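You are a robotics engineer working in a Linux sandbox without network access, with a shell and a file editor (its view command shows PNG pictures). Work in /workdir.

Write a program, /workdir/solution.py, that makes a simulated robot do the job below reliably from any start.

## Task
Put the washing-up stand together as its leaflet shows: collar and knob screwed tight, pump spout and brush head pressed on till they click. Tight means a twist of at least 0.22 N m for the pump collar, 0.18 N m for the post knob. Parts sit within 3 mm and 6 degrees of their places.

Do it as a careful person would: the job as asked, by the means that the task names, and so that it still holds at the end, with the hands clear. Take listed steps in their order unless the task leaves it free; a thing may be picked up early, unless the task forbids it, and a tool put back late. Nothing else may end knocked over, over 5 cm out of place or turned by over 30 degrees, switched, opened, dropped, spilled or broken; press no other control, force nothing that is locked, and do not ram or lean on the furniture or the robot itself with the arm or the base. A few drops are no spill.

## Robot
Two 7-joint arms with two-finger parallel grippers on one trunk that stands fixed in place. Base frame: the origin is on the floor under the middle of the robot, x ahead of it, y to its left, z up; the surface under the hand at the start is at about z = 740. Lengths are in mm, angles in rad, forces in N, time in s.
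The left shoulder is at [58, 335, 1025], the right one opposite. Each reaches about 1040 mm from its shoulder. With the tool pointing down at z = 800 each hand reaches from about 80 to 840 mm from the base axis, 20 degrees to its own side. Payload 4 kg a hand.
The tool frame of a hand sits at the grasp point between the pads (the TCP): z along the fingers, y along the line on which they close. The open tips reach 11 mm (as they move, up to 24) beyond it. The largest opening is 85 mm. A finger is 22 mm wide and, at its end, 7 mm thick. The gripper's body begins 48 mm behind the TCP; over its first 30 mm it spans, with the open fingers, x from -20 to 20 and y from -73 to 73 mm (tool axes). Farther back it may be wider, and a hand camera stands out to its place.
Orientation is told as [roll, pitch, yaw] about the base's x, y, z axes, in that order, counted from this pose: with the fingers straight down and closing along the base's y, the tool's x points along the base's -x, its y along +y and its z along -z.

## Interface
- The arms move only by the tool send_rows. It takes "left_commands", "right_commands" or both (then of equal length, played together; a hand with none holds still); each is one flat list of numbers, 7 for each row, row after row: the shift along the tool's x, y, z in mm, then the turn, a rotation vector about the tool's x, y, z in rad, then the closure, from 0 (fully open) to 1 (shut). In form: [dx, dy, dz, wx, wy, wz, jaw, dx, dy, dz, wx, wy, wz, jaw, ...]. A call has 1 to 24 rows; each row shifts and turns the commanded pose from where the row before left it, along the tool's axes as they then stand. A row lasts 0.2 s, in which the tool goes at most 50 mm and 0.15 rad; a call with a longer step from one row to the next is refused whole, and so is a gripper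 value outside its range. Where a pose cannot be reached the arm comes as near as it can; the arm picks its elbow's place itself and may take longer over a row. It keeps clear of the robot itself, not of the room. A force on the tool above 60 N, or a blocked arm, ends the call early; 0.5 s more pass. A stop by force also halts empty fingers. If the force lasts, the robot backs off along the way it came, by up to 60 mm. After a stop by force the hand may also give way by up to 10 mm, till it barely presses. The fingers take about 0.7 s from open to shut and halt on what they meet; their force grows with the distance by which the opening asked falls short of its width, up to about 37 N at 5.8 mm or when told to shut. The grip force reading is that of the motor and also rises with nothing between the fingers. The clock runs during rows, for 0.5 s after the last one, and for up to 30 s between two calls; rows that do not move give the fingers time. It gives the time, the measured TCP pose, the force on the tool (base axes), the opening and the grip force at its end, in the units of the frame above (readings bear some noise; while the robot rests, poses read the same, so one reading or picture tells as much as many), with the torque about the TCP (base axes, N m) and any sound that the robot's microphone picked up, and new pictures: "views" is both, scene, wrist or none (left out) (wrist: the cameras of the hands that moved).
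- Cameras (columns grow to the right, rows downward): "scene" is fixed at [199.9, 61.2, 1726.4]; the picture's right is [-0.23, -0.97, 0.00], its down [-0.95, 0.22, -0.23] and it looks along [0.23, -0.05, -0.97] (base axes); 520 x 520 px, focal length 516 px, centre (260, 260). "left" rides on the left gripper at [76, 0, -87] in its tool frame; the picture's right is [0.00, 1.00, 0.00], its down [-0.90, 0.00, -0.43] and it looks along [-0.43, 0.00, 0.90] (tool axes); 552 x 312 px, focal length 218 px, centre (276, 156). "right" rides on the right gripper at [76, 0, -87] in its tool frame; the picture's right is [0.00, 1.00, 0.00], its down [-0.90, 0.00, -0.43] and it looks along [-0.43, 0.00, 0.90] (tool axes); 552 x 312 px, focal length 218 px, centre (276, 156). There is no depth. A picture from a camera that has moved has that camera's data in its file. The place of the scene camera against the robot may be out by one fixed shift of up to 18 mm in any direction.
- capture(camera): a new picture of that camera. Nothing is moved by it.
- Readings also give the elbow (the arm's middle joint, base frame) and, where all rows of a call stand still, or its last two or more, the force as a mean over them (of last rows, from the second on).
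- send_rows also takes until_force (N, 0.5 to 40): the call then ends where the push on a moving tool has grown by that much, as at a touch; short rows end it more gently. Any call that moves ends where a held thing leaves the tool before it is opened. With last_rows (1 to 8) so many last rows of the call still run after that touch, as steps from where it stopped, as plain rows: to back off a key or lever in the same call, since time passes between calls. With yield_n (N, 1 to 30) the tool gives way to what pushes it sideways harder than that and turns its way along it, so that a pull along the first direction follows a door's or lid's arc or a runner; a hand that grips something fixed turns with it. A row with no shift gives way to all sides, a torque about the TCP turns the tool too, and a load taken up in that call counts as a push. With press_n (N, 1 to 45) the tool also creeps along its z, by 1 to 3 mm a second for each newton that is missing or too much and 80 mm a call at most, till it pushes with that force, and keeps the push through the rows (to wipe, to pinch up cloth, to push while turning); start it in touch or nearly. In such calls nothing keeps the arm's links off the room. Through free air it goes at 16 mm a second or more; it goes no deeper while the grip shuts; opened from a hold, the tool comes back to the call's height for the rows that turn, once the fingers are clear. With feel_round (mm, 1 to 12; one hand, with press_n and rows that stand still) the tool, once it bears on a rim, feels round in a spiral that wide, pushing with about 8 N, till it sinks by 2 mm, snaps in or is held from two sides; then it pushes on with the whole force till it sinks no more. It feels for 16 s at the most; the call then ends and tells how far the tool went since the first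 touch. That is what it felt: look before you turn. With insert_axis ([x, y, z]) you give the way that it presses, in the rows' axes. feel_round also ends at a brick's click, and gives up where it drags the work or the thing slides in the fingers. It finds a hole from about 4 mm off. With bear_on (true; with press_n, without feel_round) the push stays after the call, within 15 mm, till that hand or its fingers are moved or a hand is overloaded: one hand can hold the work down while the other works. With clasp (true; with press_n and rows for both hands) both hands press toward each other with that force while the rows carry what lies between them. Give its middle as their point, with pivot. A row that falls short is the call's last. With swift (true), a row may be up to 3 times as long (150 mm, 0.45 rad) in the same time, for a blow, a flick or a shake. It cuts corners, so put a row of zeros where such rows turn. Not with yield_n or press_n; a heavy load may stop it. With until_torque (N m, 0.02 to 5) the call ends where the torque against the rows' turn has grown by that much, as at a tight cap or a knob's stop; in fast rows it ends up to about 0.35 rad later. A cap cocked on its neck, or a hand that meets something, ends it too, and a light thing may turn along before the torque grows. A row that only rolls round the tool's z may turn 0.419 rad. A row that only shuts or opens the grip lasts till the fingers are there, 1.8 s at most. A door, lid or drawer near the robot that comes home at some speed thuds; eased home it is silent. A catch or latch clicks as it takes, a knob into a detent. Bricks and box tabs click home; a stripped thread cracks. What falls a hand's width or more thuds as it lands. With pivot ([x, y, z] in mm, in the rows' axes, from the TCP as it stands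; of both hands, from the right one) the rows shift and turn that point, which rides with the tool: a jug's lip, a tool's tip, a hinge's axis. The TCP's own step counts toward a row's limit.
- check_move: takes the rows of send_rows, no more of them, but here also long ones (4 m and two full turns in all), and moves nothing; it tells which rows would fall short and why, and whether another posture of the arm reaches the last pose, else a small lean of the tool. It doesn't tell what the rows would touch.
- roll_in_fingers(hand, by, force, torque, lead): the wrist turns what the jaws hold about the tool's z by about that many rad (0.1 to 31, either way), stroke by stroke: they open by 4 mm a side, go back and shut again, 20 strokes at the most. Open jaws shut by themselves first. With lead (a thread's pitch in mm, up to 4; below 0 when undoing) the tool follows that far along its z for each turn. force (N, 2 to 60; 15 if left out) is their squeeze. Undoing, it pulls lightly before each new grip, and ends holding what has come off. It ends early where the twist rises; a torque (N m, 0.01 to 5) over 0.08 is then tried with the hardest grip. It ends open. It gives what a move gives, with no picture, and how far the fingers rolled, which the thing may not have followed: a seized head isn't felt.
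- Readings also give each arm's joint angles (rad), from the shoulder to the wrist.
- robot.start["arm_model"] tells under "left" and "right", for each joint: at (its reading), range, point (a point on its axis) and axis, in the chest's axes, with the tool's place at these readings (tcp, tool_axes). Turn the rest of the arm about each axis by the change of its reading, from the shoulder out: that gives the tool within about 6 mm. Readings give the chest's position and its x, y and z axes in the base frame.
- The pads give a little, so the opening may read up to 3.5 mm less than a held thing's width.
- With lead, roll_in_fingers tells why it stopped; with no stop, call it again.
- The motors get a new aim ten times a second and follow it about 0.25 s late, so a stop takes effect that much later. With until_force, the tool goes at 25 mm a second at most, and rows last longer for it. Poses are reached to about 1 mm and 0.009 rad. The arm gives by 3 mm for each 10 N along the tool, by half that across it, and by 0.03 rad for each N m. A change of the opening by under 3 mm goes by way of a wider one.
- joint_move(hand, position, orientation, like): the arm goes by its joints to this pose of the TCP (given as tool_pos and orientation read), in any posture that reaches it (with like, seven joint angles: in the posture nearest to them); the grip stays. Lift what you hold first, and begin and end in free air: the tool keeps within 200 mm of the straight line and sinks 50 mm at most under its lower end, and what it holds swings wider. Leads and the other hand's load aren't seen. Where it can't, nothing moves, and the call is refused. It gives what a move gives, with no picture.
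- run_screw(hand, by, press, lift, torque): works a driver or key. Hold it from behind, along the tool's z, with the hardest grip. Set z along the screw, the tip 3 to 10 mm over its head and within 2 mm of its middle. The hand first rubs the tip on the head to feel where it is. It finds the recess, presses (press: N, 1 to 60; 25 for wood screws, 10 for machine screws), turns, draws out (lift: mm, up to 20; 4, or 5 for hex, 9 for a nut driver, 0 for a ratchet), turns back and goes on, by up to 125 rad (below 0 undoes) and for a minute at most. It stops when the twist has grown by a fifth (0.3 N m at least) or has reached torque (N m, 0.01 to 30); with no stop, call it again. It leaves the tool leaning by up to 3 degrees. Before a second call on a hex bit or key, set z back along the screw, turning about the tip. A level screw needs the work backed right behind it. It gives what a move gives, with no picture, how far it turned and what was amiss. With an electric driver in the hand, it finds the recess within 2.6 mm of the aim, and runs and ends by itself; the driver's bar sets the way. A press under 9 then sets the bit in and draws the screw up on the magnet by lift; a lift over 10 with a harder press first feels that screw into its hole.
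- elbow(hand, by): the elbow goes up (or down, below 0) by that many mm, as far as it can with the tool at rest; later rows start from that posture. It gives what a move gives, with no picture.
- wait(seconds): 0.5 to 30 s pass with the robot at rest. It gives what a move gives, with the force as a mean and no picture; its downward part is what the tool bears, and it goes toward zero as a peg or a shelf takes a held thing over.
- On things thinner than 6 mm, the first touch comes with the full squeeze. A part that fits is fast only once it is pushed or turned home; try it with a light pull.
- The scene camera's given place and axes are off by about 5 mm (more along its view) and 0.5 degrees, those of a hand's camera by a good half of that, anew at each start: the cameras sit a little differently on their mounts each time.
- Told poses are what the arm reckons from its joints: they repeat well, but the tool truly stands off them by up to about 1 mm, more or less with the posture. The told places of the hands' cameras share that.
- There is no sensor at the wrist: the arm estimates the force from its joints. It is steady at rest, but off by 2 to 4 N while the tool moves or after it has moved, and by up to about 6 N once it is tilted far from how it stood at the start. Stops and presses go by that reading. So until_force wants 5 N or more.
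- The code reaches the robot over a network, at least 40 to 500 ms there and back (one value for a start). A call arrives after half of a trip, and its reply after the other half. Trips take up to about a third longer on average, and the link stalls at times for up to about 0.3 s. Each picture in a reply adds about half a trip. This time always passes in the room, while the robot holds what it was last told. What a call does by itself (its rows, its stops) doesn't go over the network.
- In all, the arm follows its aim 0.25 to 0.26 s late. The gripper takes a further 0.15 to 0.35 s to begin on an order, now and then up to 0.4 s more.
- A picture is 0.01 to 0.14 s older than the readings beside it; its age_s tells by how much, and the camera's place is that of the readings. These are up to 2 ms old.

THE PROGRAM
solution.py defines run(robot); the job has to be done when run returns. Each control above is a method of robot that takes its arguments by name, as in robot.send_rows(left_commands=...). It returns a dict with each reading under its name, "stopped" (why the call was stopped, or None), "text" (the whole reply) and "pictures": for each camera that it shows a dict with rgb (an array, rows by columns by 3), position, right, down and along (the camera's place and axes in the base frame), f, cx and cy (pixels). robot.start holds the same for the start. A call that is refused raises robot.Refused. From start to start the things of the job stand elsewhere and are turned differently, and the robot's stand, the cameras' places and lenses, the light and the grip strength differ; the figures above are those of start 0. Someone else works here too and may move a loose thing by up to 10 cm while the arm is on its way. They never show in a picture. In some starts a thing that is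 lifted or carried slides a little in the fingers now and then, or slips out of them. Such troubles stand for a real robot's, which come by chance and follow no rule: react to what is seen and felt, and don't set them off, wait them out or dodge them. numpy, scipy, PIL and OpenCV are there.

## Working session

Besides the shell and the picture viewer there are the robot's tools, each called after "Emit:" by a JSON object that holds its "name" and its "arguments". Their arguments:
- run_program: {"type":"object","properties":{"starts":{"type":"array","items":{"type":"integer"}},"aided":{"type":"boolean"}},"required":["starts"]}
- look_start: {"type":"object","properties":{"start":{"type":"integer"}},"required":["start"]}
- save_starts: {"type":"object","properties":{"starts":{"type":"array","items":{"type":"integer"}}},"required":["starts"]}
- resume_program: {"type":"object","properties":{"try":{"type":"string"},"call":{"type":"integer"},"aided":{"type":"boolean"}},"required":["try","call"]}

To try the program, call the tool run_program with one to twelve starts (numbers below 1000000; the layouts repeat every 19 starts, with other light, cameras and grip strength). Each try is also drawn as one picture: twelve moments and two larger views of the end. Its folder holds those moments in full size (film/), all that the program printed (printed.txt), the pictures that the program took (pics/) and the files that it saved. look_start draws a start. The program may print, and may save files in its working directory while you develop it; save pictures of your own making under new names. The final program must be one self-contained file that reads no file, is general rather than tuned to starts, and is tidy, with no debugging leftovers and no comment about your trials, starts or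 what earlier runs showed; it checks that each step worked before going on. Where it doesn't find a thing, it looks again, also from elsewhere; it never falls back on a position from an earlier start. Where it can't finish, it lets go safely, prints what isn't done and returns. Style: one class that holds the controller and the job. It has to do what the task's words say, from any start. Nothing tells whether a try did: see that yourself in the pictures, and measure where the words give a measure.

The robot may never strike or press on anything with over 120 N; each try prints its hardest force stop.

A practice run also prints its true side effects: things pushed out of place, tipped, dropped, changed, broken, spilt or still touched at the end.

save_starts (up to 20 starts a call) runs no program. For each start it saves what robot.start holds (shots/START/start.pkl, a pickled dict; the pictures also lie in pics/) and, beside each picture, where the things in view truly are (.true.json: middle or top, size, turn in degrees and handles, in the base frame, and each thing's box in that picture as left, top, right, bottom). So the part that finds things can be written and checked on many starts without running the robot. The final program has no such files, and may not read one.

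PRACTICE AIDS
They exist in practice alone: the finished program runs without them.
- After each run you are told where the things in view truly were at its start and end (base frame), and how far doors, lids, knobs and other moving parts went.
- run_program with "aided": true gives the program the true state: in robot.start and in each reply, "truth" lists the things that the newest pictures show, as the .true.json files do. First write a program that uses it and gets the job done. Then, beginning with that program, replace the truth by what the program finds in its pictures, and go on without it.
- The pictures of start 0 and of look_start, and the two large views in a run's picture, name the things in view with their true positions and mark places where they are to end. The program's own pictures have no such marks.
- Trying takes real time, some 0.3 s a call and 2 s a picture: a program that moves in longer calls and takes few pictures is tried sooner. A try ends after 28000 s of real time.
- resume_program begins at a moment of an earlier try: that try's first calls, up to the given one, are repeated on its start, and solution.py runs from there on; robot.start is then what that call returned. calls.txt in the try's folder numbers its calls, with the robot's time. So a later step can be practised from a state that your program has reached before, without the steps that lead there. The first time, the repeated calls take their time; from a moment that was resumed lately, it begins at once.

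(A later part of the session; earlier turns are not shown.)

```bash
cd /workdir && cat src/d_arm.py src/e_control.py
```

```text
# --------------------------------------------------------------------- arms

UPPER_ARM, FOREARM, WRIST_TO_TCP = 421.0, 314.5, 309.5


def tool_pose(xyz, yaw, tilt=0.0):
    """The tool with its closing line level, tilted about that line."""
    return pose(xyz, about_z(yaw) @ about_y(tilt) @ TOOL_DOWN)


def grasp_of(thing, spin, tilt):
    """The tool's pose in the thing's frame."""
    height = thing.low + thing.bite * np.cos(tilt) + 11 * abs(np.sin(tilt))
    return tool_pose(height * UP, spin, tilt) @ pose((0, 0, thing.bite - finger_tip(thing.width)))


def clear_of(thing, grip):
    """The step back along the tool that takes the fingers clear of a thing at grip."""
    return pose((0, 0, carry(grip, thing.cloud)[:, 2].min() - finger_tip(thing.width) - HOVER))


def hand_shape(gap):
    """Fingers, gripper body, camera and wrist in the tool's frame."""
    return finger_shape(gap) + [disc(53, -150, -81), disc(48, -360, -150),
                                box(56, 44, -132, -76, at=(80, 0)), box(50, 96, -205, -140, at=(58, 0))]


HAND_CLOUD = surface(hand_shape(85), 25)[0]


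def posture(hand, tool):
    """The arm's build with the elbow on top.

    roll is the last joint's angle from the gap in its range, where the camera
    faces the shoulder; bend is the angle between forearm and tool.
    """
    span = tool[:3, 3] - WRIST_TO_TCP * tool[:3, 2] - hand.shoulder
    reach = np.linalg.norm(span)
    ahead = span / reach
    along = np.clip((reach ** 2 + UPPER_ARM ** 2 - FOREARM ** 2) / (2 * reach), 0, UPPER_ARM)
    elbow = along * ahead + np.sqrt(UPPER_ARM ** 2 - along ** 2) * unit(UP - ahead[2] * ahead)
    forearm = unit(span - elbow) @ tool[:3, :3]
    return Record(reach=reach, heading=np.arctan2(span[1], span[0]), bend=np.arccos(forearm[2]),
                  roll=np.arctan2(-forearm[1], -forearm[0]) % (2 * np.pi), elbow=hand.shoulder + elbow)


def strain(hand, tool):
    """0 for an easy pose, 1 at the edge of what the arm can do."""
    arm = posture(hand, tool)
    return max(0, (arm.reach - 670) / 55, (290 - arm.reach) / 42, (arm.bend - 1.8) / 0.2,
               (0.45 - arm.bend) / 0.35, (abs(arm.roll - np.pi) - 135 * DEG) / (35 * DEG))


def reachable(hand, tool):
    arm = posture(hand, tool)
    return 246 < arm.reach < 726 and arm.bend < 2.03


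def raised(hand, tool, height):
    """The pose lifted to that height, or as near to it as the arm reaches."""
    for lift in np.arange(height - tool[2, 3], 0, -5):
        if reachable(hand, shifted(tool, lift * UP)):
            return shifted(tool, lift * UP)
    return tool


def swing(hand, start, roll, goal, via=None):
    """Poses from start to goal that keep the last joint, now at roll, within its range."""
    a, b = start[:3, 3], goal[:3, 3]
    bulge = np.zeros(3) if via is None else np.array([*(via - (a + b)[:2] / 2), 0])
    first, last = posture(hand, start), posture(hand, goal)
    veer, spin = last.heading - first.heading, last.roll - roll
    spin += wrap(yaw_of(goal) - yaw_of(start) - veer - spin)
    leans = [about_z(-yaw_of(end)) @ end[:3, :3] for end in (start, goal)]
    tip = turn_vector(leans[1] @ leans[0].T)
    count = 2 + int(max((np.linalg.norm(b - a) + 2 * np.linalg.norm(bulge)) / 25,
                        (abs(veer + spin) + np.linalg.norm(tip)) / 0.11))
    path = []
    for share in np.arange(1, count + 1) / count:
        share -= 0.25 * np.sin(2 * np.pi * share) / (2 * np.pi)
        rot = about_z(yaw_of(start) + share * (veer + spin)) @ turn(share * tip) @ leans[0]
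        step = pose(a + share * (b - a) + np.sin(np.pi * share) * bulge, rot)
        off_course = posture(hand, step).heading - first.heading - share * veer
        path.append(pose(step[:3, 3], about_z(off_course) @ rot))
    return path


def rows_along(start, path, closure, step):
    """Rows for send_rows, none longer than step."""
    rows, here = [], start
    for goal in path:
        shift, spin = goal[:3, 3] - here[:3, 3], turn_vector(inverse(here) @ goal)
        count = max(1, int(np.ceil(max(np.linalg.norm(shift) / step, np.linalg.norm(spin) / 0.145))))
        for k in range(count):
            axes = here[:3, :3] @ turn(spin * k / count)
            rows.append([*(shift @ axes / count), *(spin / count), closure])
        here = goal
    return rows


class StandAssembler:
    """The controller and the job. A step that cannot be finished raises RuntimeError."""

    def __init__(self, robot):
        self.robot = robot
        self.state = dict(robot.start)
        self.parts = make_parts()
        self.base = self.parts["base"]
        self.left = self.make_hand("left", 1, (420, 370, 1250))
        self.right = self.make_hand("right", -1, (380, -520, 1200))
        self.left_bound = max(self.tool(self.left)[1, 3], self.state["left_elbow"][1]) + 80

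    def make_hand(self, name, side, rest):
        hand = Record(name=name, side=side, rest=tool_pose(rest, np.pi), closure=0.0, load=None, offsets=[],
                      shoulder=np.add(self.state["chest position"], self.state["arm_model"][name]["point"][1]))
        hand.told_mount = inverse(self.tool(hand)) @ self.told_camera(self.state["pictures"][name])
        hand.mount = hand.told_mount.copy()
        return hand

    # ------------------------------------------------------------ readings

    def call(self, control, **arguments):
        reply = getattr(self.robot, control)(**arguments)
        self.state.update(reply)
        return reply

    def tool(self, hand):
        rot = Rotation.from_euler("xyz", self.state[hand.name + "_orientation"]).as_matrix()
        return pose(self.state[hand.name + "_tool_pos"], rot @ TOOL_DOWN)

    def gap(self, hand):
        return float(np.clip(self.state[hand.name + "_finger_gap"], 0, 85))

    def roll(self, hand):
        return np.pi - hand.side * self.state[hand.name + "_joint angles"][6]

    def other(self, hand):
        return self.left if hand is self.right else self.right

    @staticmethod
    def told_camera(picture):
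        axes = np.column_stack([picture["right"], picture["down"], picture["along"]])
        return pose(picture["position"], Rotation.from_matrix(axes).as_matrix())

    def view(self, hand, picture):
        return make_view(picture, hand, self.tool(hand), self.gap(hand))

    def look(self, hand):
        self.call("wait", seconds=0.5)
        return self.view(hand, self.call("capture", camera=hand.name)["pictures"][hand.name])

    # -------------------------------------------------------------- motion

    def send(self, hand, rows, **options):
        """Plays the rows; raises LookupError if the load has left the fingers."""
        reply = self.call("send_rows", **{hand.name + "_commands": rows}, **options)
        if hand.load and reply["stopped"] and not options:
            self.call("wait", seconds=0.7)
        if hand.load and self.gap(hand) < 3:
            raise LookupError(self.unload(hand).name)
        return reply

    def unload(self, hand):
        thing = hand.load
        thing.pose, thing.held, hand.load = self.tool(hand) @ thing.pose, False, None
        return thing

    def follow(self, hand, path, step=40, **options):
        """Moves along the poses; gives the last reply."""
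        rows = rows_along(self.tool(hand), path, hand.closure, step)
        for chunk in np.array_split(np.array(rows), -(-len(rows) // 24)):
            reply = self.send(hand, chunk.ravel().tolist(), **options)
            if reply["stopped"]:
                break
        return reply

    def shift(self, hand, by, step=20, **options):
        return self.follow(hand, [shifted(self.tool(hand), by)], step, **options)

    def press(self, hand, force, seconds, **options):
        """Pushes straight down with that force."""
        rows = [0, 0, 0, 0, 0, 0, hand.closure] * round(seconds / 0.2)
        down = -UP @ self.tool(hand)[:3, :3]
        return self.send(hand, rows, press_n=force, insert_axis=down.tolist(), **options)

    def ease_off(self, hand):
        """Takes the spring out of the arm after a push."""
        push = self.state[hand.name + "_force"][2]
        if push > 3:
            self.shift(hand, ARM_GIVE * (push - 2) * UP, 3)

    def set_gap(self, hand, gap):
        hand.closure = float(np.clip(1 - gap / 85, 0, 1))
        return self.follow(hand, [self.tool(hand)])

    def standing(self, but=()):
        names = [p.name for p in but]
        return [p for p in self.parts.values() if p.pose is not None and not p.held and p.name not in names]

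    @staticmethod
    def loads(views):
        hand = views[-1].hand
        return [hand.load] if hand.load and all(view.hand is hand for view in views) else []

    def obstacles(self, hand, but=()):
        other = self.other(hand)
        clouds = [carry(p.pose, p.cloud) for p in self.standing(but)]
        return np.concatenate(clouds + [carry(other.rest, HAND_CLOUD)])

    def clearance(self, tool, gap, obstacles, load=None, grip=None):
        """The least distance, up to 40, from the hand and its load to the obstacles."""
        least = 40.0
        for shape, frame in [(hand_shape(gap), tool)] + ([(load.shape, tool @ grip)] if load else []):
            solids = [s for s in shape if not s.hole]
            outline = carry(frame, corners(solids))
            least = min(least, self.left_bound + 20 - outline[:, 1].max())
            near = obstacles[obstacles[:, 2] > outline[:, 2].min() - least]
            near = near[np.all((near > outline.min(0) - least) & (near < outline.max(0) + least), axis=1)]
            if len(near):
                least = min(least, distance(solids, carry(inverse(frame), near)).min())
        return least

    def route(self, hand, start, roll, goal, gap, load=None, grip=None):
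        """A short clear way: up, across and down. None if there is none."""
        obstacles = self.obstacles(hand, [load] if load else [])
        a, b = start[:3, 3], goal[:3, 3]
        aside = unit(np.cross(UP, b - a + [1e-3, 0, 0]))[:2]
        vias = [(0, None), (300, hand.shoulder[:2] + [380, -130 * hand.side])]
        vias += [(40 + abs(d), (a + b)[:2] / 2 + d * aside) for d in (-140, -90, -45, 45, 90, 140)]
        lowest = TABLE + (170 if load is None and np.linalg.norm((b - a)[:2]) > 100 else 0)
        heights = np.arange(np.clip(max(a[2], b[2]), lowest, TABLE + 300), TABLE + 441, 20)
        ends = min(self.clearance(end, gap, obstacles, load, grip) for end in (start, goal))
        small = np.linalg.norm(b - a) < 100 and np.linalg.norm(turn_vector(inverse(start) @ goal)) < 0.3
        for margin in (min(20, ends - 1) if small else 20, min(8, ends - 1)):
            for _, height, via in sorted(((extra + 2 * z, z, via) for z in heights for extra, via in vias),
                                         key=lambda option: option[0]):
                lifted = [raised(hand, end, height) for end in (start, goal)]
                path = [lifted[0]] + swing(hand, lifted[0], roll, lifted[1], via)
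                if all(reachable(hand, step) for step in path[1:-1]) and all(
                        self.clearance(path[k], gap, obstacles, load, grip) >= margin
                        for k in np.argsort(np.arange(len(path)) * 0.382 % 1)):
                    return path + [goal]
        return None

    def travel(self, hand, goal):
        """Takes the hand to the goal round whatever stands between."""
        if goal is not hand.rest:
            self.park(self.other(hand))
        load = hand.load
        for _ in range(3):
            path = self.route(hand, self.tool(hand), self.roll(hand), goal, self.gap(hand),
                              load, load.pose if load else None)
            if path is None:
                raise RuntimeError(f"the {hand.name} hand finds no clear way")
            stopped = self.follow(hand, path)["stopped"]
            miss = inverse(self.tool(hand)) @ goal
            if not stopped and np.linalg.norm(miss[:3, 3]) < 6 and np.linalg.norm(turn_vector(miss)) < 3 * DEG:
                return self.raise_elbow(hand)
            self.shift(hand, 30 * UP)
            self.raise_elbow(hand)
        raise RuntimeError(f"the {hand.name} hand does not get there")

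    def raise_elbow(self, hand):
        """Brings a strayed elbow back on top, away from the room and the other arm."""
        stray = self.state[hand.name + "_elbow"] - posture(hand, self.tool(hand)).elbow
        if np.linalg.norm(stray) > 50:
            self.call("elbow", hand=hand.name, by=100)

    def park(self, hand):
        if np.linalg.norm(self.tool(hand)[:3, 3] - hand.rest[:3, 3]) > 20:
            self.travel(hand, hand.rest)
```

```bash
cd /workdir && cat src/f_job.py src/g_grasp.py
```

```text
    # ------------------------------------------------------------- finding

    def sweep(self, hand, aside=0):
        """Pictures of the hand's half of the table from above everything on it."""
        views = []
        for x, y, yaw in ((430, 170, 270), (430, 170, 90), (400, 300, 180), (590, 300, 180),
                          (590, 90, 180), (400, 90, 180)):
            place = (x - aside, 40 + hand.side * (y + aside), TABLE + 305)
            self.travel(hand, tool_pose(place, hand.side * yaw * DEG))
            views.append(self.look(hand))
        return views

    def survey(self):
        """Finds everything, and learns from it how the cameras sit on the hands."""
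        hands = (self.left, self.right)
        own = [[self.view(hand, self.robot.start["pictures"][hand.name])] for hand in hands]
        for aside in (0, 60):
            for hand, views in zip(hands, own):
                views += self.sweep(hand, aside)
                hand.table_tone = table_tone(views)
            for thing in self.parts.values():
                thing.pose = None
            for least in (0.2, BELIEF):
                if self.search(self.base, own[0] + own[1], least):
                    for hand, views in zip(hands, own):
                        hand.mount = hand.told_mount
                        fit([self.base], views, hand=hand)
            missing = [name for name in SEARCH_ORDER if not self.search(self.parts[name], own[0] + own[1])]
            if self.base.pose is not None and not set(missing) & set(STEPS):
                break
            own = [[], []]
        if self.base.pose is None:
            raise RuntimeError("the base is not to be seen")
        for hand, views in zip(hands, own):
            hand.mount = hand.told_mount
            fit([p for p in self.standing() if p.name != "leaflet"], views, hand=hand)
        places = np.array([p.pose[:2, 3] for p in self.standing()])
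        self.left_bound = max(self.left_bound, places[:, 1].max() + 75)
        self.front_bound = places[:, 0].min()

    def guesses(self, thing, views):
        """Batches of poses to try, the likeliest kind first."""
        block = self.parts["block"]
        if thing.name in PACKED and block.pose is not None:
            yield [block.pose @ pose((side * 28, 0, PACKED[thing.name])) for side in (-1, 1)]
        for tilt in thing.rests:
            yaws = np.arange(-130, -50, 3) * DEG if thing.name == "leaflet" else None
            yield likely_poses(thing, resting(thing, tilt), views, 5, yaws)

    def packed(self, thing):
        block = self.parts["block"]
        return (thing.name in PACKED and block.pose is not None
                and distance(block.shape, carry(inverse(block.pose), thing.pose[:3, 3] + 10 * UP)) < 0)

    def riders(self, thing):
        """What goes along when the thing is moved."""
        return [p for p in self.standing()
                if thing is self.base and p.fitted or thing.name == "block" and self.packed(p)]

    def search(self, thing, views, least=BELIEF):
        """Seeks the thing anywhere in the pictures; tells whether it is there."""
        riders = [(p, inverse(thing.pose) @ p.pose) for p in self.riders(thing)]
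        others = self.standing([thing] + [p for p, _ in riders])
        screens = others + [p for p, _ in riders] + self.loads(views)
        best, trial = Record(belief=least, pose=thing.pose), copy(thing)
        for batch in self.guesses(thing, views):
            for trial.pose in batch:
                if any(overlap(trial, o) for o in others if not (o.name == "block" and self.packed(trial))):
                    continue
                for rider, offset in riders:
                    rider.pose = trial.pose @ offset
                fit([trial], views, screens, (5, 3, 2) if thing.width else (9, 5, 3, 2))
                score = belief(trial, views, screens)
                if score > best.belief:
                    best = Record(belief=score, pose=trial.pose)
            if best.belief > BELIEF + 0.25:
                break
        thing.pose = best.pose
        for rider, offset in riders:
            rider.pose = thing.pose @ offset
        return best.belief > least

    def find_again(self, thing, hand):
        """Looks for a thing that has left its place: near that place first, then everywhere."""
        views = []
        for offset in ((-70, 0), (20, 70), (20, -70)):
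            place = np.clip(thing.pose[:2, 3] + offset, (300, -330), (590, 330))
            tool = tool_pose((*place, TABLE + 280), np.pi)
            if strain(hand, tool) < 1:
                self.travel(hand, self.clear_above(hand, tool, tool))
                views.append(self.look(hand))
        for helper in (hand, self.other(hand), None):
            if views and self.search(thing, views, BELIEF + (0.1 if helper else 0)):
                return
            if helper:
                views += self.sweep(helper)
        raise RuntimeError(f"the {thing.name} is not to be seen")

    def notice_changes(self, hand, views):
        """Seeks loose things that are plainly gone from their places; tells whether there were any."""
        screens = self.standing() + self.loads(views)
        gone = []
        for thing in self.standing():
            if thing.name != "leaflet" and not (thing.fitted or self.packed(thing)):
                trial = copy(thing)
                whole = [view for view in views if np.mean(in_sight(
                    view, carry(thing.pose, thing.cloud), [o for o in screens if o is not thing])) > 0.7]
                fit([trial], whole, screens, (5, 3))
                if whole and belief(trial, whole, screens) < BELIEF - 0.1:
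                    gone.append(thing)
        for thing in gone:
            self.find_again(thing, hand)
        return bool(gone)

    def clear_above(self, hand, tool, otherwise=None):
        """The pose, raised till the hand and its load are clear, as long as that is within reach."""
        load, obstacles = hand.load, self.obstacles(hand)
        while strain(hand, tool) < 1:
            if self.clearance(tool, self.gap(hand), obstacles, load, load.pose if load else None) >= 12:
                return tool
            tool = shifted(tool, 10 * UP)
        return otherwise

    def calibrate(self, hand):
        """Refines the camera's place on the hand from close views of the base, taken from all round."""
        for _ in range(3):
            views = []
            for along, swivel in ((-1, -1.7), (1, -0.6), (-1, 0.6), (1, 1.7)):
                spot = carry(self.base.pose, (30 * along, 0, 90))
                heading = posture(hand, tool_pose(spot, 0)).heading
                tool = self.clear_above(hand, tool_pose(spot, heading + np.pi + swivel))
                if tool is not None:
                    self.travel(hand, tool)
                    views.append(self.look(hand))
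            trial, rough = copy(self.base), hand.mount
            fit([trial], views, self.standing(), (4, 3, 2, 2), hand)
            steady = all(edge_support(trial, [view], self.standing()) > 0.65 for view in views)
            if steady and len(views) >= 3:
                self.base.pose = trial.pose
                return
            hand.mount = rough
            if steady:
                return
            self.find_again(self.base, hand)

    # ------------------------------------------------------------ planning

    def home_of(self, thing):
        """The thing's place in the stand, upright."""
        home = self.parts[thing.on].pose @ thing.seat
        return pose(home[:3, 3], about_z(yaw_of(self.base.pose)))

    def burden(self, hand, tool, gap, rise, obstacles):
        """How awkward it is to work at a pose and to come down to it; inf if it can't be done."""
        effort = max(strain(hand, tool), strain(hand, shifted(tool, rise * UP)))
        if effort >= 1 or abs(tool[2, 1]) > 0.1 or tool[2, 2] > -0.6:
            return np.inf
        room = min(self.clearance(shifted(tool, share * rise * UP), gap, obstacles) for share in (0, 0.5, 1))
        if room < 0.5 or carry(tool, corners(finger_shape(gap)))[:, 2].min() < TABLE + 1.5:
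            return np.inf
        return 4 * effort ** 2 + 30 / (room + 2) + 0.25 * (posture(hand, tool).roll - np.pi) ** 2

    def plan(self, thing, goal, symmetry):
        """The best hand and grip to bring the thing to the goal, turned by any multiple of symmetry."""
        obstacles = {hand.name: self.obstacles(hand, [thing]) for hand in (self.left, self.right)}
        known, best = {}, Record(cost=np.inf)

        def burden(hand, tool, gap, rise):
            key = (hand.name, *tool.round(2).ravel())
            if key not in known:
                known[key] = self.burden(hand, tool, gap, rise, obstacles[hand.name])
            return known[key]

        for hand, tilt, spin in product((self.left, self.right), thing.tilts, thing.spins):
            grasp = grasp_of(thing, spin, tilt)
            start = thing.pose @ grasp
            cost = burden(hand, start, thing.width + OPEN_TO_TAKE, self.rise(thing)) + 4 * abs(tilt)
            if cost >= best.cost:
                continue
            for angle in np.arange(0, 2 * np.pi - 0.01, symmetry or ROUND_STEP):
                end = goal @ pose(rot=about_z(angle)) @ grasp
                total = (cost + burden(hand, end, thing.width + OPEN_TO_LEAVE, thing.depth + HOVER)
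                         + 0.1 * abs(posture(hand, start).roll - posture(hand, end).roll))
                if total < best.cost:
                    best = Record(cost=total, hand=hand, grasp=grasp, turn=pose(rot=about_z(angle)))
        return best if best.cost < np.inf else None

    def rise(self, thing):
        """How far the thing is lifted to get it free."""
        if self.packed(thing):
            return 70 - PACKED[thing.name] + HOVER
        offset = thing.pose[:3, 3] - self.home_of(thing)[:3, 3]
        return HOVER + (max(0, thing.depth - offset[2]) if np.hypot(*offset[:2]) < 15 else 0)

    # -------------------------------------------------------------- taking

    def study(self, hand, hover):
        """Two pictures of what lies under the pose: one from straight above it, one from the pose."""
        views = []
        ahead, across = unit(hover[:3, 0] * [1, 1, 0]), hover[:3, 1]
        for offset in (-65 * ahead + 32 * across, -65 * ahead - 32 * across, 40 * across, -40 * across):
            tool = self.clear_above(hand, shifted(hover, offset))
            if tool is not None and tool[2, 3] < hover[2, 3] + 45:
                self.travel(hand, tool)
                views.append(self.look(hand))
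                break
        self.travel(hand, hover)
        return views + [self.look(hand)]

    def measure(self, thing, views, slack=CLOSE_BY):
        """Refines the pose from close pictures; tells whether the thing is still there."""
        trial, others = copy(thing), self.standing([thing]) + self.loads(views)
        trial.slack = slack * [1, 1, 1, 1, 1, bool(thing.symmetry or lean_of(thing.pose) > 0.5)]
        fit([trial], views, others, (7, 4, 2, 2))
        if belief(trial, views, others) < BELIEF:
            return False
        for rider in self.riders(thing):
            rider.pose = trial.pose @ inverse(thing.pose) @ rider.pose
        thing.pose = trial.pose
        return True

    def take(self, thing, hand, grasp):
        """Grips the thing and lifts it; tells whether that worked."""
        opening = min(85, thing.width + OPEN_TO_TAKE)
        back = clear_of(thing, inverse(grasp))
        slack = LEANING if thing.pose[2, 3] > TABLE + 3 and lean_of(thing.pose) < 0.5 else CLOSE_BY
        self.set_gap(hand, opening)
        views = self.study(hand, thing.pose @ grasp @ back)
        if self.notice_changes(hand, views):
            return False
        if not self.measure(thing, views, slack):
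            raise LookupError(thing.name)
        tool = thing.pose @ grasp
        if not self.follow(hand, [tool @ back, tool], 5, until_force=9)["stopped"]:
            self.set_gap(hand, 0)
            view = self.look(hand)
            if abs(self.gap(hand) - thing.width) < 4 and self.measure(thing, [view], slack * [1, 1, 0, 1, 1, 1]):
                rise = self.rise(thing)
                thing.pose, thing.held, hand.load = inverse(view.tool) @ thing.pose, True, thing
                self.shift(hand, rise * UP, 10)
                return True
            self.set_gap(hand, opening)
        self.follow(hand, [tool @ back], 10)
        return False

    def check_grip(self, hand, views):
        """Measures anew how the load sits between the fingers."""
        load = hand.load
        slid, firm = copy(load), copy(load)
        slid.pivot = firm.pivot = carry(inverse(load.pose), (0, 0, finger_tip(load.width) - load.bite))
        slid.slack = SLID
        firm.slack = GRIPPED + (load.low > 50) * np.array([0, 0, 0, 0.01, 0.02, 0])
        fit([slid], views, (), (9, 5, 3, 2))
        fit([firm], views, (), (3, 2))
        load.pose = slid.pose if edge_support(slid, views) > edge_support(firm, views) + 0.08 else firm.pose

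    def release(self, hand):
        """Opens the fingers and draws them off the load."""
        self.ease_off(hand)
        back = clear_of(hand.load, hand.load.pose)
        self.set_gap(hand, self.unload(hand).width + OPEN_TO_LEAVE)
        self.follow(hand, [self.tool(hand) @ back], 12)
```

```bash
cd /workdir && cat src/h_fit.py dev/hooks.py dev/x_a.py dev/build.sh dev/l.sh dev/show.py
```

```text
    # ------------------------------------------------------------- fitting

    def standing_proud(self, hand):
        """How far the load stands above its place."""
        return (self.tool(hand) @ hand.load.pose)[2, 3] - self.home_of(hand.load)[2, 3]

    def aim(self, hand, turned, height):
        """The tool's pose that holds the load so high above its place."""
        return shifted(self.home_of(hand.load) @ turned, height * UP) @ inverse(hand.load.pose)

    def line_up(self, hand, turned):
        """Brings the load to just above the mouth of its place."""
        thing = hand.load
        host = self.parts[thing.on]
        for _ in range(4):
            views = self.study(hand, self.aim(hand, turned, thing.depth + HOVER))
            self.check_grip(hand, views)
            if self.notice_changes(hand, views):
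                continue
            if not self.measure(host, views, LEANING if host.low > 50 else CLOSE_BY):
                self.find_again(self.base, hand)
                continue
            for height in (8, 2.5):
                self.follow(hand, [self.aim(hand, turned, thing.depth + height)], 6)
            return
        raise RuntimeError(f"the place for the {thing.name} is not to be made out")

    def sink(self, hand, till):
        """Lowers the load with a light push, feeling round where it catches; tells whether it got there."""
        catches = 0
        while catches < 2:
            before = self.standing_proud(hand)
            self.press(hand, LIGHT_PUSH, np.clip((before - till) / 7 + 1.2, 1.2, 3))
            if self.standing_proud(hand) > max(till, before - 6):
                before = self.standing_proud(hand)
                self.press(hand, LIGHT_PUSH, 1, feel_round=3)
                catches += 1 if self.standing_proud(hand) < before - 1.5 else 2
            if self.standing_proud(hand) <= till:
                return True
        return False

    def seat(self, hand, turned):
        """Slides the load into its place as far as it goes with a light push."""
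        thing = hand.load
        for _ in range(4):
            self.line_up(hand, turned)
            if thing.depth > 50:
                self.follow(hand, [self.aim(hand, turned, 32)], 5, until_force=9)
            if self.sink(hand, thing.loose + 2):
                return
            self.ease_off(hand)
            self.shift(hand, (thing.depth + HOVER - self.standing_proud(hand)) * UP, 8)
        raise RuntimeError(f"the {thing.name} does not go into its place")

    def click(self, hand):
        """Presses the load on, harder each time, till it clicks."""
        for force in (18, 26, 34, 42):
            heard = "click" in self.press(hand, force, 2)["text"]
            if heard:
                break
        self.release(hand)
        return heard

    def screw(self, hand):
        """Turns the load down its thread, stroke by stroke, till it is tight."""
        self.ease_off(hand)
        grip = hand.load.pose
        thing = self.unload(hand)
        axis = (self.home_of(thing) @ inverse(grip))[:3, 3]
        heading = posture(hand, self.tool(hand)).heading
        tight = False
        for _ in range(24):
            reply = self.call("roll_in_fingers", hand=hand.name, by=STROKE, force=20, lead=thing.lead,
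                              torque=thing.twist)
            tight = "torque asked" in str(reply["stopped"])
            hand.closure = 1 - self.gap(hand) / 85
            if tight:
                break
            start = tool_pose((*axis[:2], max(axis[2], self.tool(hand)[2, 3])), heading + np.pi + STROKE / 2)
            self.follow(hand, swing(hand, self.tool(hand), self.roll(hand), start))
        self.after_screw(hand, thing)
        thing.pose = self.home_of(thing)
        self.follow(hand, [self.tool(hand) @ clear_of(thing, grip)], 12)
        return tight

    def in_place(self, thing, hand):
        """Looks at the thing from two sides; tells whether it sits where it belongs."""
        host = self.parts[thing.on]
        views = self.study(hand, self.tool(hand))
        self.measure(host, views)
        if not self.measure(thing, views, ANYHOW):
            raise LookupError(thing.name)
        offset = inverse(self.home_of(thing)) @ thing.pose
        askew = abs(wrap(yaw_of(offset), thing.symmetry)) if thing.symmetry else 0
        return np.linalg.norm(offset[:3, 3]) < 3 and max(askew, lean_of(offset)) < 6 * DEG

    def mount(self, thing):
        """Fetches one part and fixes it in its place."""
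        for _ in range(6):
            plan = self.plan(thing, self.home_of(thing), thing.symmetry)
            if plan is None:
                raise RuntimeError(f"neither hand can bring the {thing.name} to its place")
            hand = plan.hand
            try:
                if not self.take(thing, hand, plan.grasp):
                    continue
                self.seat(hand, plan.turn)
                if thing.twist:
                    fast = self.screw(hand)
                elif thing.loose:
                    fast = self.click(hand)
                else:
                    fast = self.release(hand) is None
                if self.in_place(thing, hand) and fast:
                    thing.fitted = True
                    return
            except LookupError:
                self.find_again(thing, hand)
        raise RuntimeError(f"the {thing.name} does not stay in its place")


import pickle, time, traceback
np.set_printoptions(precision=2, suppress=True, linewidth=220)
_LOG = open('log.txt', 'w')
def log(*a):
    print(*a, file=_LOG, flush=True)
TN = {'base':'stand base','block':'packing block','leaflet':'stand leaflet','flask':'soap flask','grid':'sponge grid','pot':'brush pot','insert':'pump insert','handle':'brush handle','collar':'pump collar','spout':'pump spout','head':'brush head','post':'square post','bar':'cloth bar','knob':'post knob'}
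class Dev(StandAssembler):
    nview = 0; ncall = 0
    def __init__(s, robot):
        s.T = {t['name']: t for t in robot.start.get('truth') or []}
        super().__init__(robot)
    def call(s, control, **a):
        r = super().call(control, **a); s.ncall += 1
        for t in r.get('truth') or []: s.T[t['name']] = t
        h = a.get('hand') or ('left' if 'left_commands' in a else 'right' if 'right_commands' in a else None)
        extra = [l for l in r['text'].split('\n') if not l.startswith(('time_s', 'left_', 'right_', 'chest', 'left joints', 'right joints', 'taken', 'stops so far'))]
        if h and control != 'check_move':
            log(f"  #{s.ncall} {s.state['time_s']:.0f}s {control.replace('send_rows', '')} {h[0]}", *[(f'{len(v) // 7}r' if 'commands' in k else f'{k}={v}') for k, v in a.items() if k not in ('hand', 'insert_axis')], '|', *s.state[h + '_tool_pos'], '|', *(np.degrees(s.state[h + '_orientation']).round(1)), 'F', *np.round(s.state[h + '_force']).astype(int), 'Tz', s.state[h + '_torque'][2], 'g', s.state[h + '_finger_gap'], 'el', round(s.state[h + '_elbow'][1]), *[e.replace("the force on the tool changed by as much as was asked; the commanded pose now lies on the row's line, as far along as the tool got", 'TOUCH') for e in extra])
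        elif extra: log(f'  #{s.ncall}', control, *extra)
        return r
    def view(s, hand, picture):
        v = super().view(hand, picture); v.index = s.nview
        pickle.dump(dict(pic=picture, hand=hand.name, tool=v.tool, gap=s.gap(hand), mount=hand.mount, T=dict(s.T), ncall=s.ncall,
                         parts={n: (p.pose, p.held, p.fitted) for n, p in s.parts.items()}), open(f'v{s.nview:03d}.pkl', 'wb'))
        log(f'  view {s.nview} {hand.name}'); s.nview += 1
        return v
    def search(s, thing, views, *a):
        r = super().search(thing, views, *a)
        log('search', thing.name, r, *([round(belief(thing, views, s.standing()), 2), s.vs(thing)] if r else [])); return r
    def measure(s, thing, views, *a, **k):
        p0 = thing.pose; r = super().measure(thing, views, *a, **k)
        log('measure', thing.name, r, [v.index for v in views], 'moved', thing.pose[:3, 3] - p0[:3, 3], 'belief', [round(float(belief(thing, [v], s.standing() + [p for p in s.parts.values() if p.held])), 2) for v in views], s.vs(thing)); return r
    def vs(s, p):
        t = s.T.get(TN[p.name]); c = carry(p.pose, np.mean(bounds(p.shape), 0))
        return f"at {c} yaw {yaw_of(p.pose) / DEG:.1f} lean {lean_of(p.pose) / DEG:.1f}" + (f" | true {t['centre']} {t['yaw']} {t['tilt']}" if t else '')
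    def checkpoint(s, name):
        hs = {h.name: {k: (v.name if k == 'load' and v else v) for k, v in vars(h).items()} for h in (s.left, s.right)}
        ps = {n: {k: v for k, v in vars(p).items() if k in ('pose', 'held', 'fitted', 'seen', 'gripped')} for n, p in s.parts.items()}
        pickle.dump(dict(hands=hs, parts=ps, T=s.T, misc={k: v for k, v in vars(s).items() if k in ('left_bound', 'front_bound', 'ncall', 'nview')}), open(f'cp_{name}.pkl', 'wb'))
        log('== checkpoint', name, 'call', s.ncall, 't', s.state['time_s'])
    def restore(s, blob):
        import base64
        d = pickle.loads(base64.b64decode(blob)); vars(s).update(d['misc']); s.T = {**d['T'], **s.T}
        for n, v in d['parts'].items(): vars(s.parts[n]).update(v)
        for h in (s.left, s.right):
            d['hands'][h.name].pop('rest'); vars(h).update(d['hands'][h.name]); h.load = s.parts[h.load] if h.load else None
    def plan(s, thing, *a):
        r = super().plan(thing, *a)
        log('plan', thing.name, r and (r.hand.name, round(float(r.cost), 1), 'tilt', round(float(180 - lean_of(r.grasp) / DEG)))); return r
    def check_grip(s, hand, views):
        load = hand.load; p0 = load.pose; t = copy(load); t.slack = SLID; t.pivot = carry(inverse(load.pose), (0, 0, finger_tip(load.width) - load.bite))
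        fit([t], views, (), (9, 5, 3, 2)); e0 = edge_support(load, views); r = super().check_grip(hand, views)
        f = lambda q: f'{q.pose[:3, 3] - p0[:3, 3]} {turn_vector(q.pose @ inverse(p0))[1] / DEG:.1f} {edge_support(q, views):.2f}'
        log('grip', load.name, [v.index for v in views], f'{e0:.2f} slid', f(t), 'used', f(load)); return r
    def press(s, hand, *a, **k):
        r = super().press(hand, *a, **k)
        if hand.load and hand.load.on: log('press', hand.load.name, np.round(a, 1), k, 'left', (s.tool(hand) @ hand.load.pose)[:3, 3] - s.home_of(hand.load)[:3, 3], 'F', r[hand.name + '_force'])
        return r
    def find_again(s, thing, hand):
        log('FIND AGAIN', thing.name, s.vs(thing)); return super().find_again(thing, hand)
    def calibrate(s, h):
        m = h.mount; super().calibrate(h); log('calib', h.name, h.mount[:3, 3] - m[:3, 3], turn_vector(inverse(m) @ h.mount) / DEG)
    def in_place(s, thing, hand):
        r = super().in_place(thing, hand); o = inverse(s.home_of(thing)) @ thing.pose
        log('in_place', thing.name, r, o[:3, 3], round(lean_of(o) / DEG, 1)); return r
def begin(robot):
    if STATE:
        r = robot.wait(seconds=0.5); st = pickle.loads(__import__('base64').b64decode(START))
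        for k, v in {**st, **{k: v for k, v in r.items() if k != 'pictures'}}.items(): robot.start[k] = v
    s = Dev(robot)
    if STATE: s.restore(STATE); s.ncall += 1
    return s
class X(Dev):
    def after_screw(s, h, p):
        def tr():
            s.call('capture', camera=h.name); log('@', *[(s.T[n]['centre'], s.T[n]['yaw']) for n in (TN[p.name], TN[p.on], 'stand base')])
        tr()
        for q in (0.35, 0.5, 0.7) + ((1.0, 1.5) if p.name == 'knob' else ()):
            r = s.call('roll_in_fingers', hand=h.name, by=0.4, force=20, lead=p.lead, torque=q); tr()
            if abs(wrap(np.radians(s.T['stand base']['yaw']) - yaw_of(s.base.pose))) > 2 * DEG: break
        h.closure = 1 - s.gap(h) / 85
    def in_place(s, thing, hand): super().in_place(thing, hand); return True
    def click(s, hand): super().click(hand); return True
    def seat(s, hand, turned):
        s.line_up(hand, turned)
        if hand.load.depth > 50: s.follow(hand, [s.aim(hand, turned, 32)], 5, until_force=9)
        ok = s.sink(hand, hand.load.loose + 2); log('sink', ok)
        if hand.load.loose or not ok: s.look(hand); log('@', s.T[TN[hand.load.name]], s.T[TN[hand.load.on]])
        if not ok and not hand.load.loose:
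            s.ease_off(hand); s.shift(hand, (hand.load.depth + HOVER - s.standing_proud(hand)) * UP, 8); super().seat(hand, turned)
def run(robot):
    s = X(robot)
    try:
        s.survey()
        for h in (s.right, s.left): s.calibrate(h)
        for n in STEPS:
            s.mount(s.parts[n]); s.checkpoint(n)
        s.park(s.left); s.park(s.right)
    except Exception: log(traceback.format_exc()); print('EXC')
#!/bin/bash
# build.sh [devfile [checkpoint.pkl]]
cd /workdir
if [ -n "$1" ]; then
python3 - "$2" > /tmp/state.py <<'P'
import sys,base64,pickle
f=sys.argv[1]
if f:
    st=pickle.load(open('/workdir/shots/0/start.pkl','rb'))
    st={'arm_model':st['arm_model'],'pictures':{k:{a:b for a,b in v.items() if a!='rgb'} for k,v in st['pictures'].items()}}
    print('STATE =',base64.b64encode(open(f,'rb').read())); print('START =',base64.b64encode(pickle.dumps(st)))
    print('resume at call',pickle.load(open(f,'rb'))['misc']['ncall'],file=sys.stderr)
else: print('STATE = None')
P
cat $(LC_ALL=C ls src/*.py) dev/hooks.py /tmp/state.py $1 > solution.py; else cat $(LC_ALL=C ls src/*.py) > solution.py; fi
python3 -m py_compile solution.py && wc -l solution.py
#!/bin/bash
# brief log: drop plain moves
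grep -vE '^  view|el -?[0-9]+$' /workdir/runs/$1*/log.txt | cut -c1-${2:-330} | tr -s ' '
exec(open('/workdir/dev/off.py').read())
# show.py run idx,idx,... [scale] [cols] [crop]
d=glob.glob('/workdir/runs/'+sys.argv[1]+'*')[0]; idx=eval('['+sys.argv[2]+']'); sc=int(sys.argv[3]) if len(sys.argv)>3 else 1
cols=int(sys.argv[4]) if len(sys.argv)>4 else 3; crop=eval(sys.argv[5]) if len(sys.argv)>5 else None
vs,_=load_views(d,idx,True); P=make_parts(); ims=[]
for v in vs:
    for n,(po,held,_) in v.rec['parts'].items(): P[n].pose=po; P[n].held=held
    ps=[p for p in P.values() if p.pose is not None]
    ims.append(draw(v,[] if os.environ.get('RAW') else ps,ps,sc,crop=crop))
mont(ims,cols,'/workdir/pics/m.png')
```

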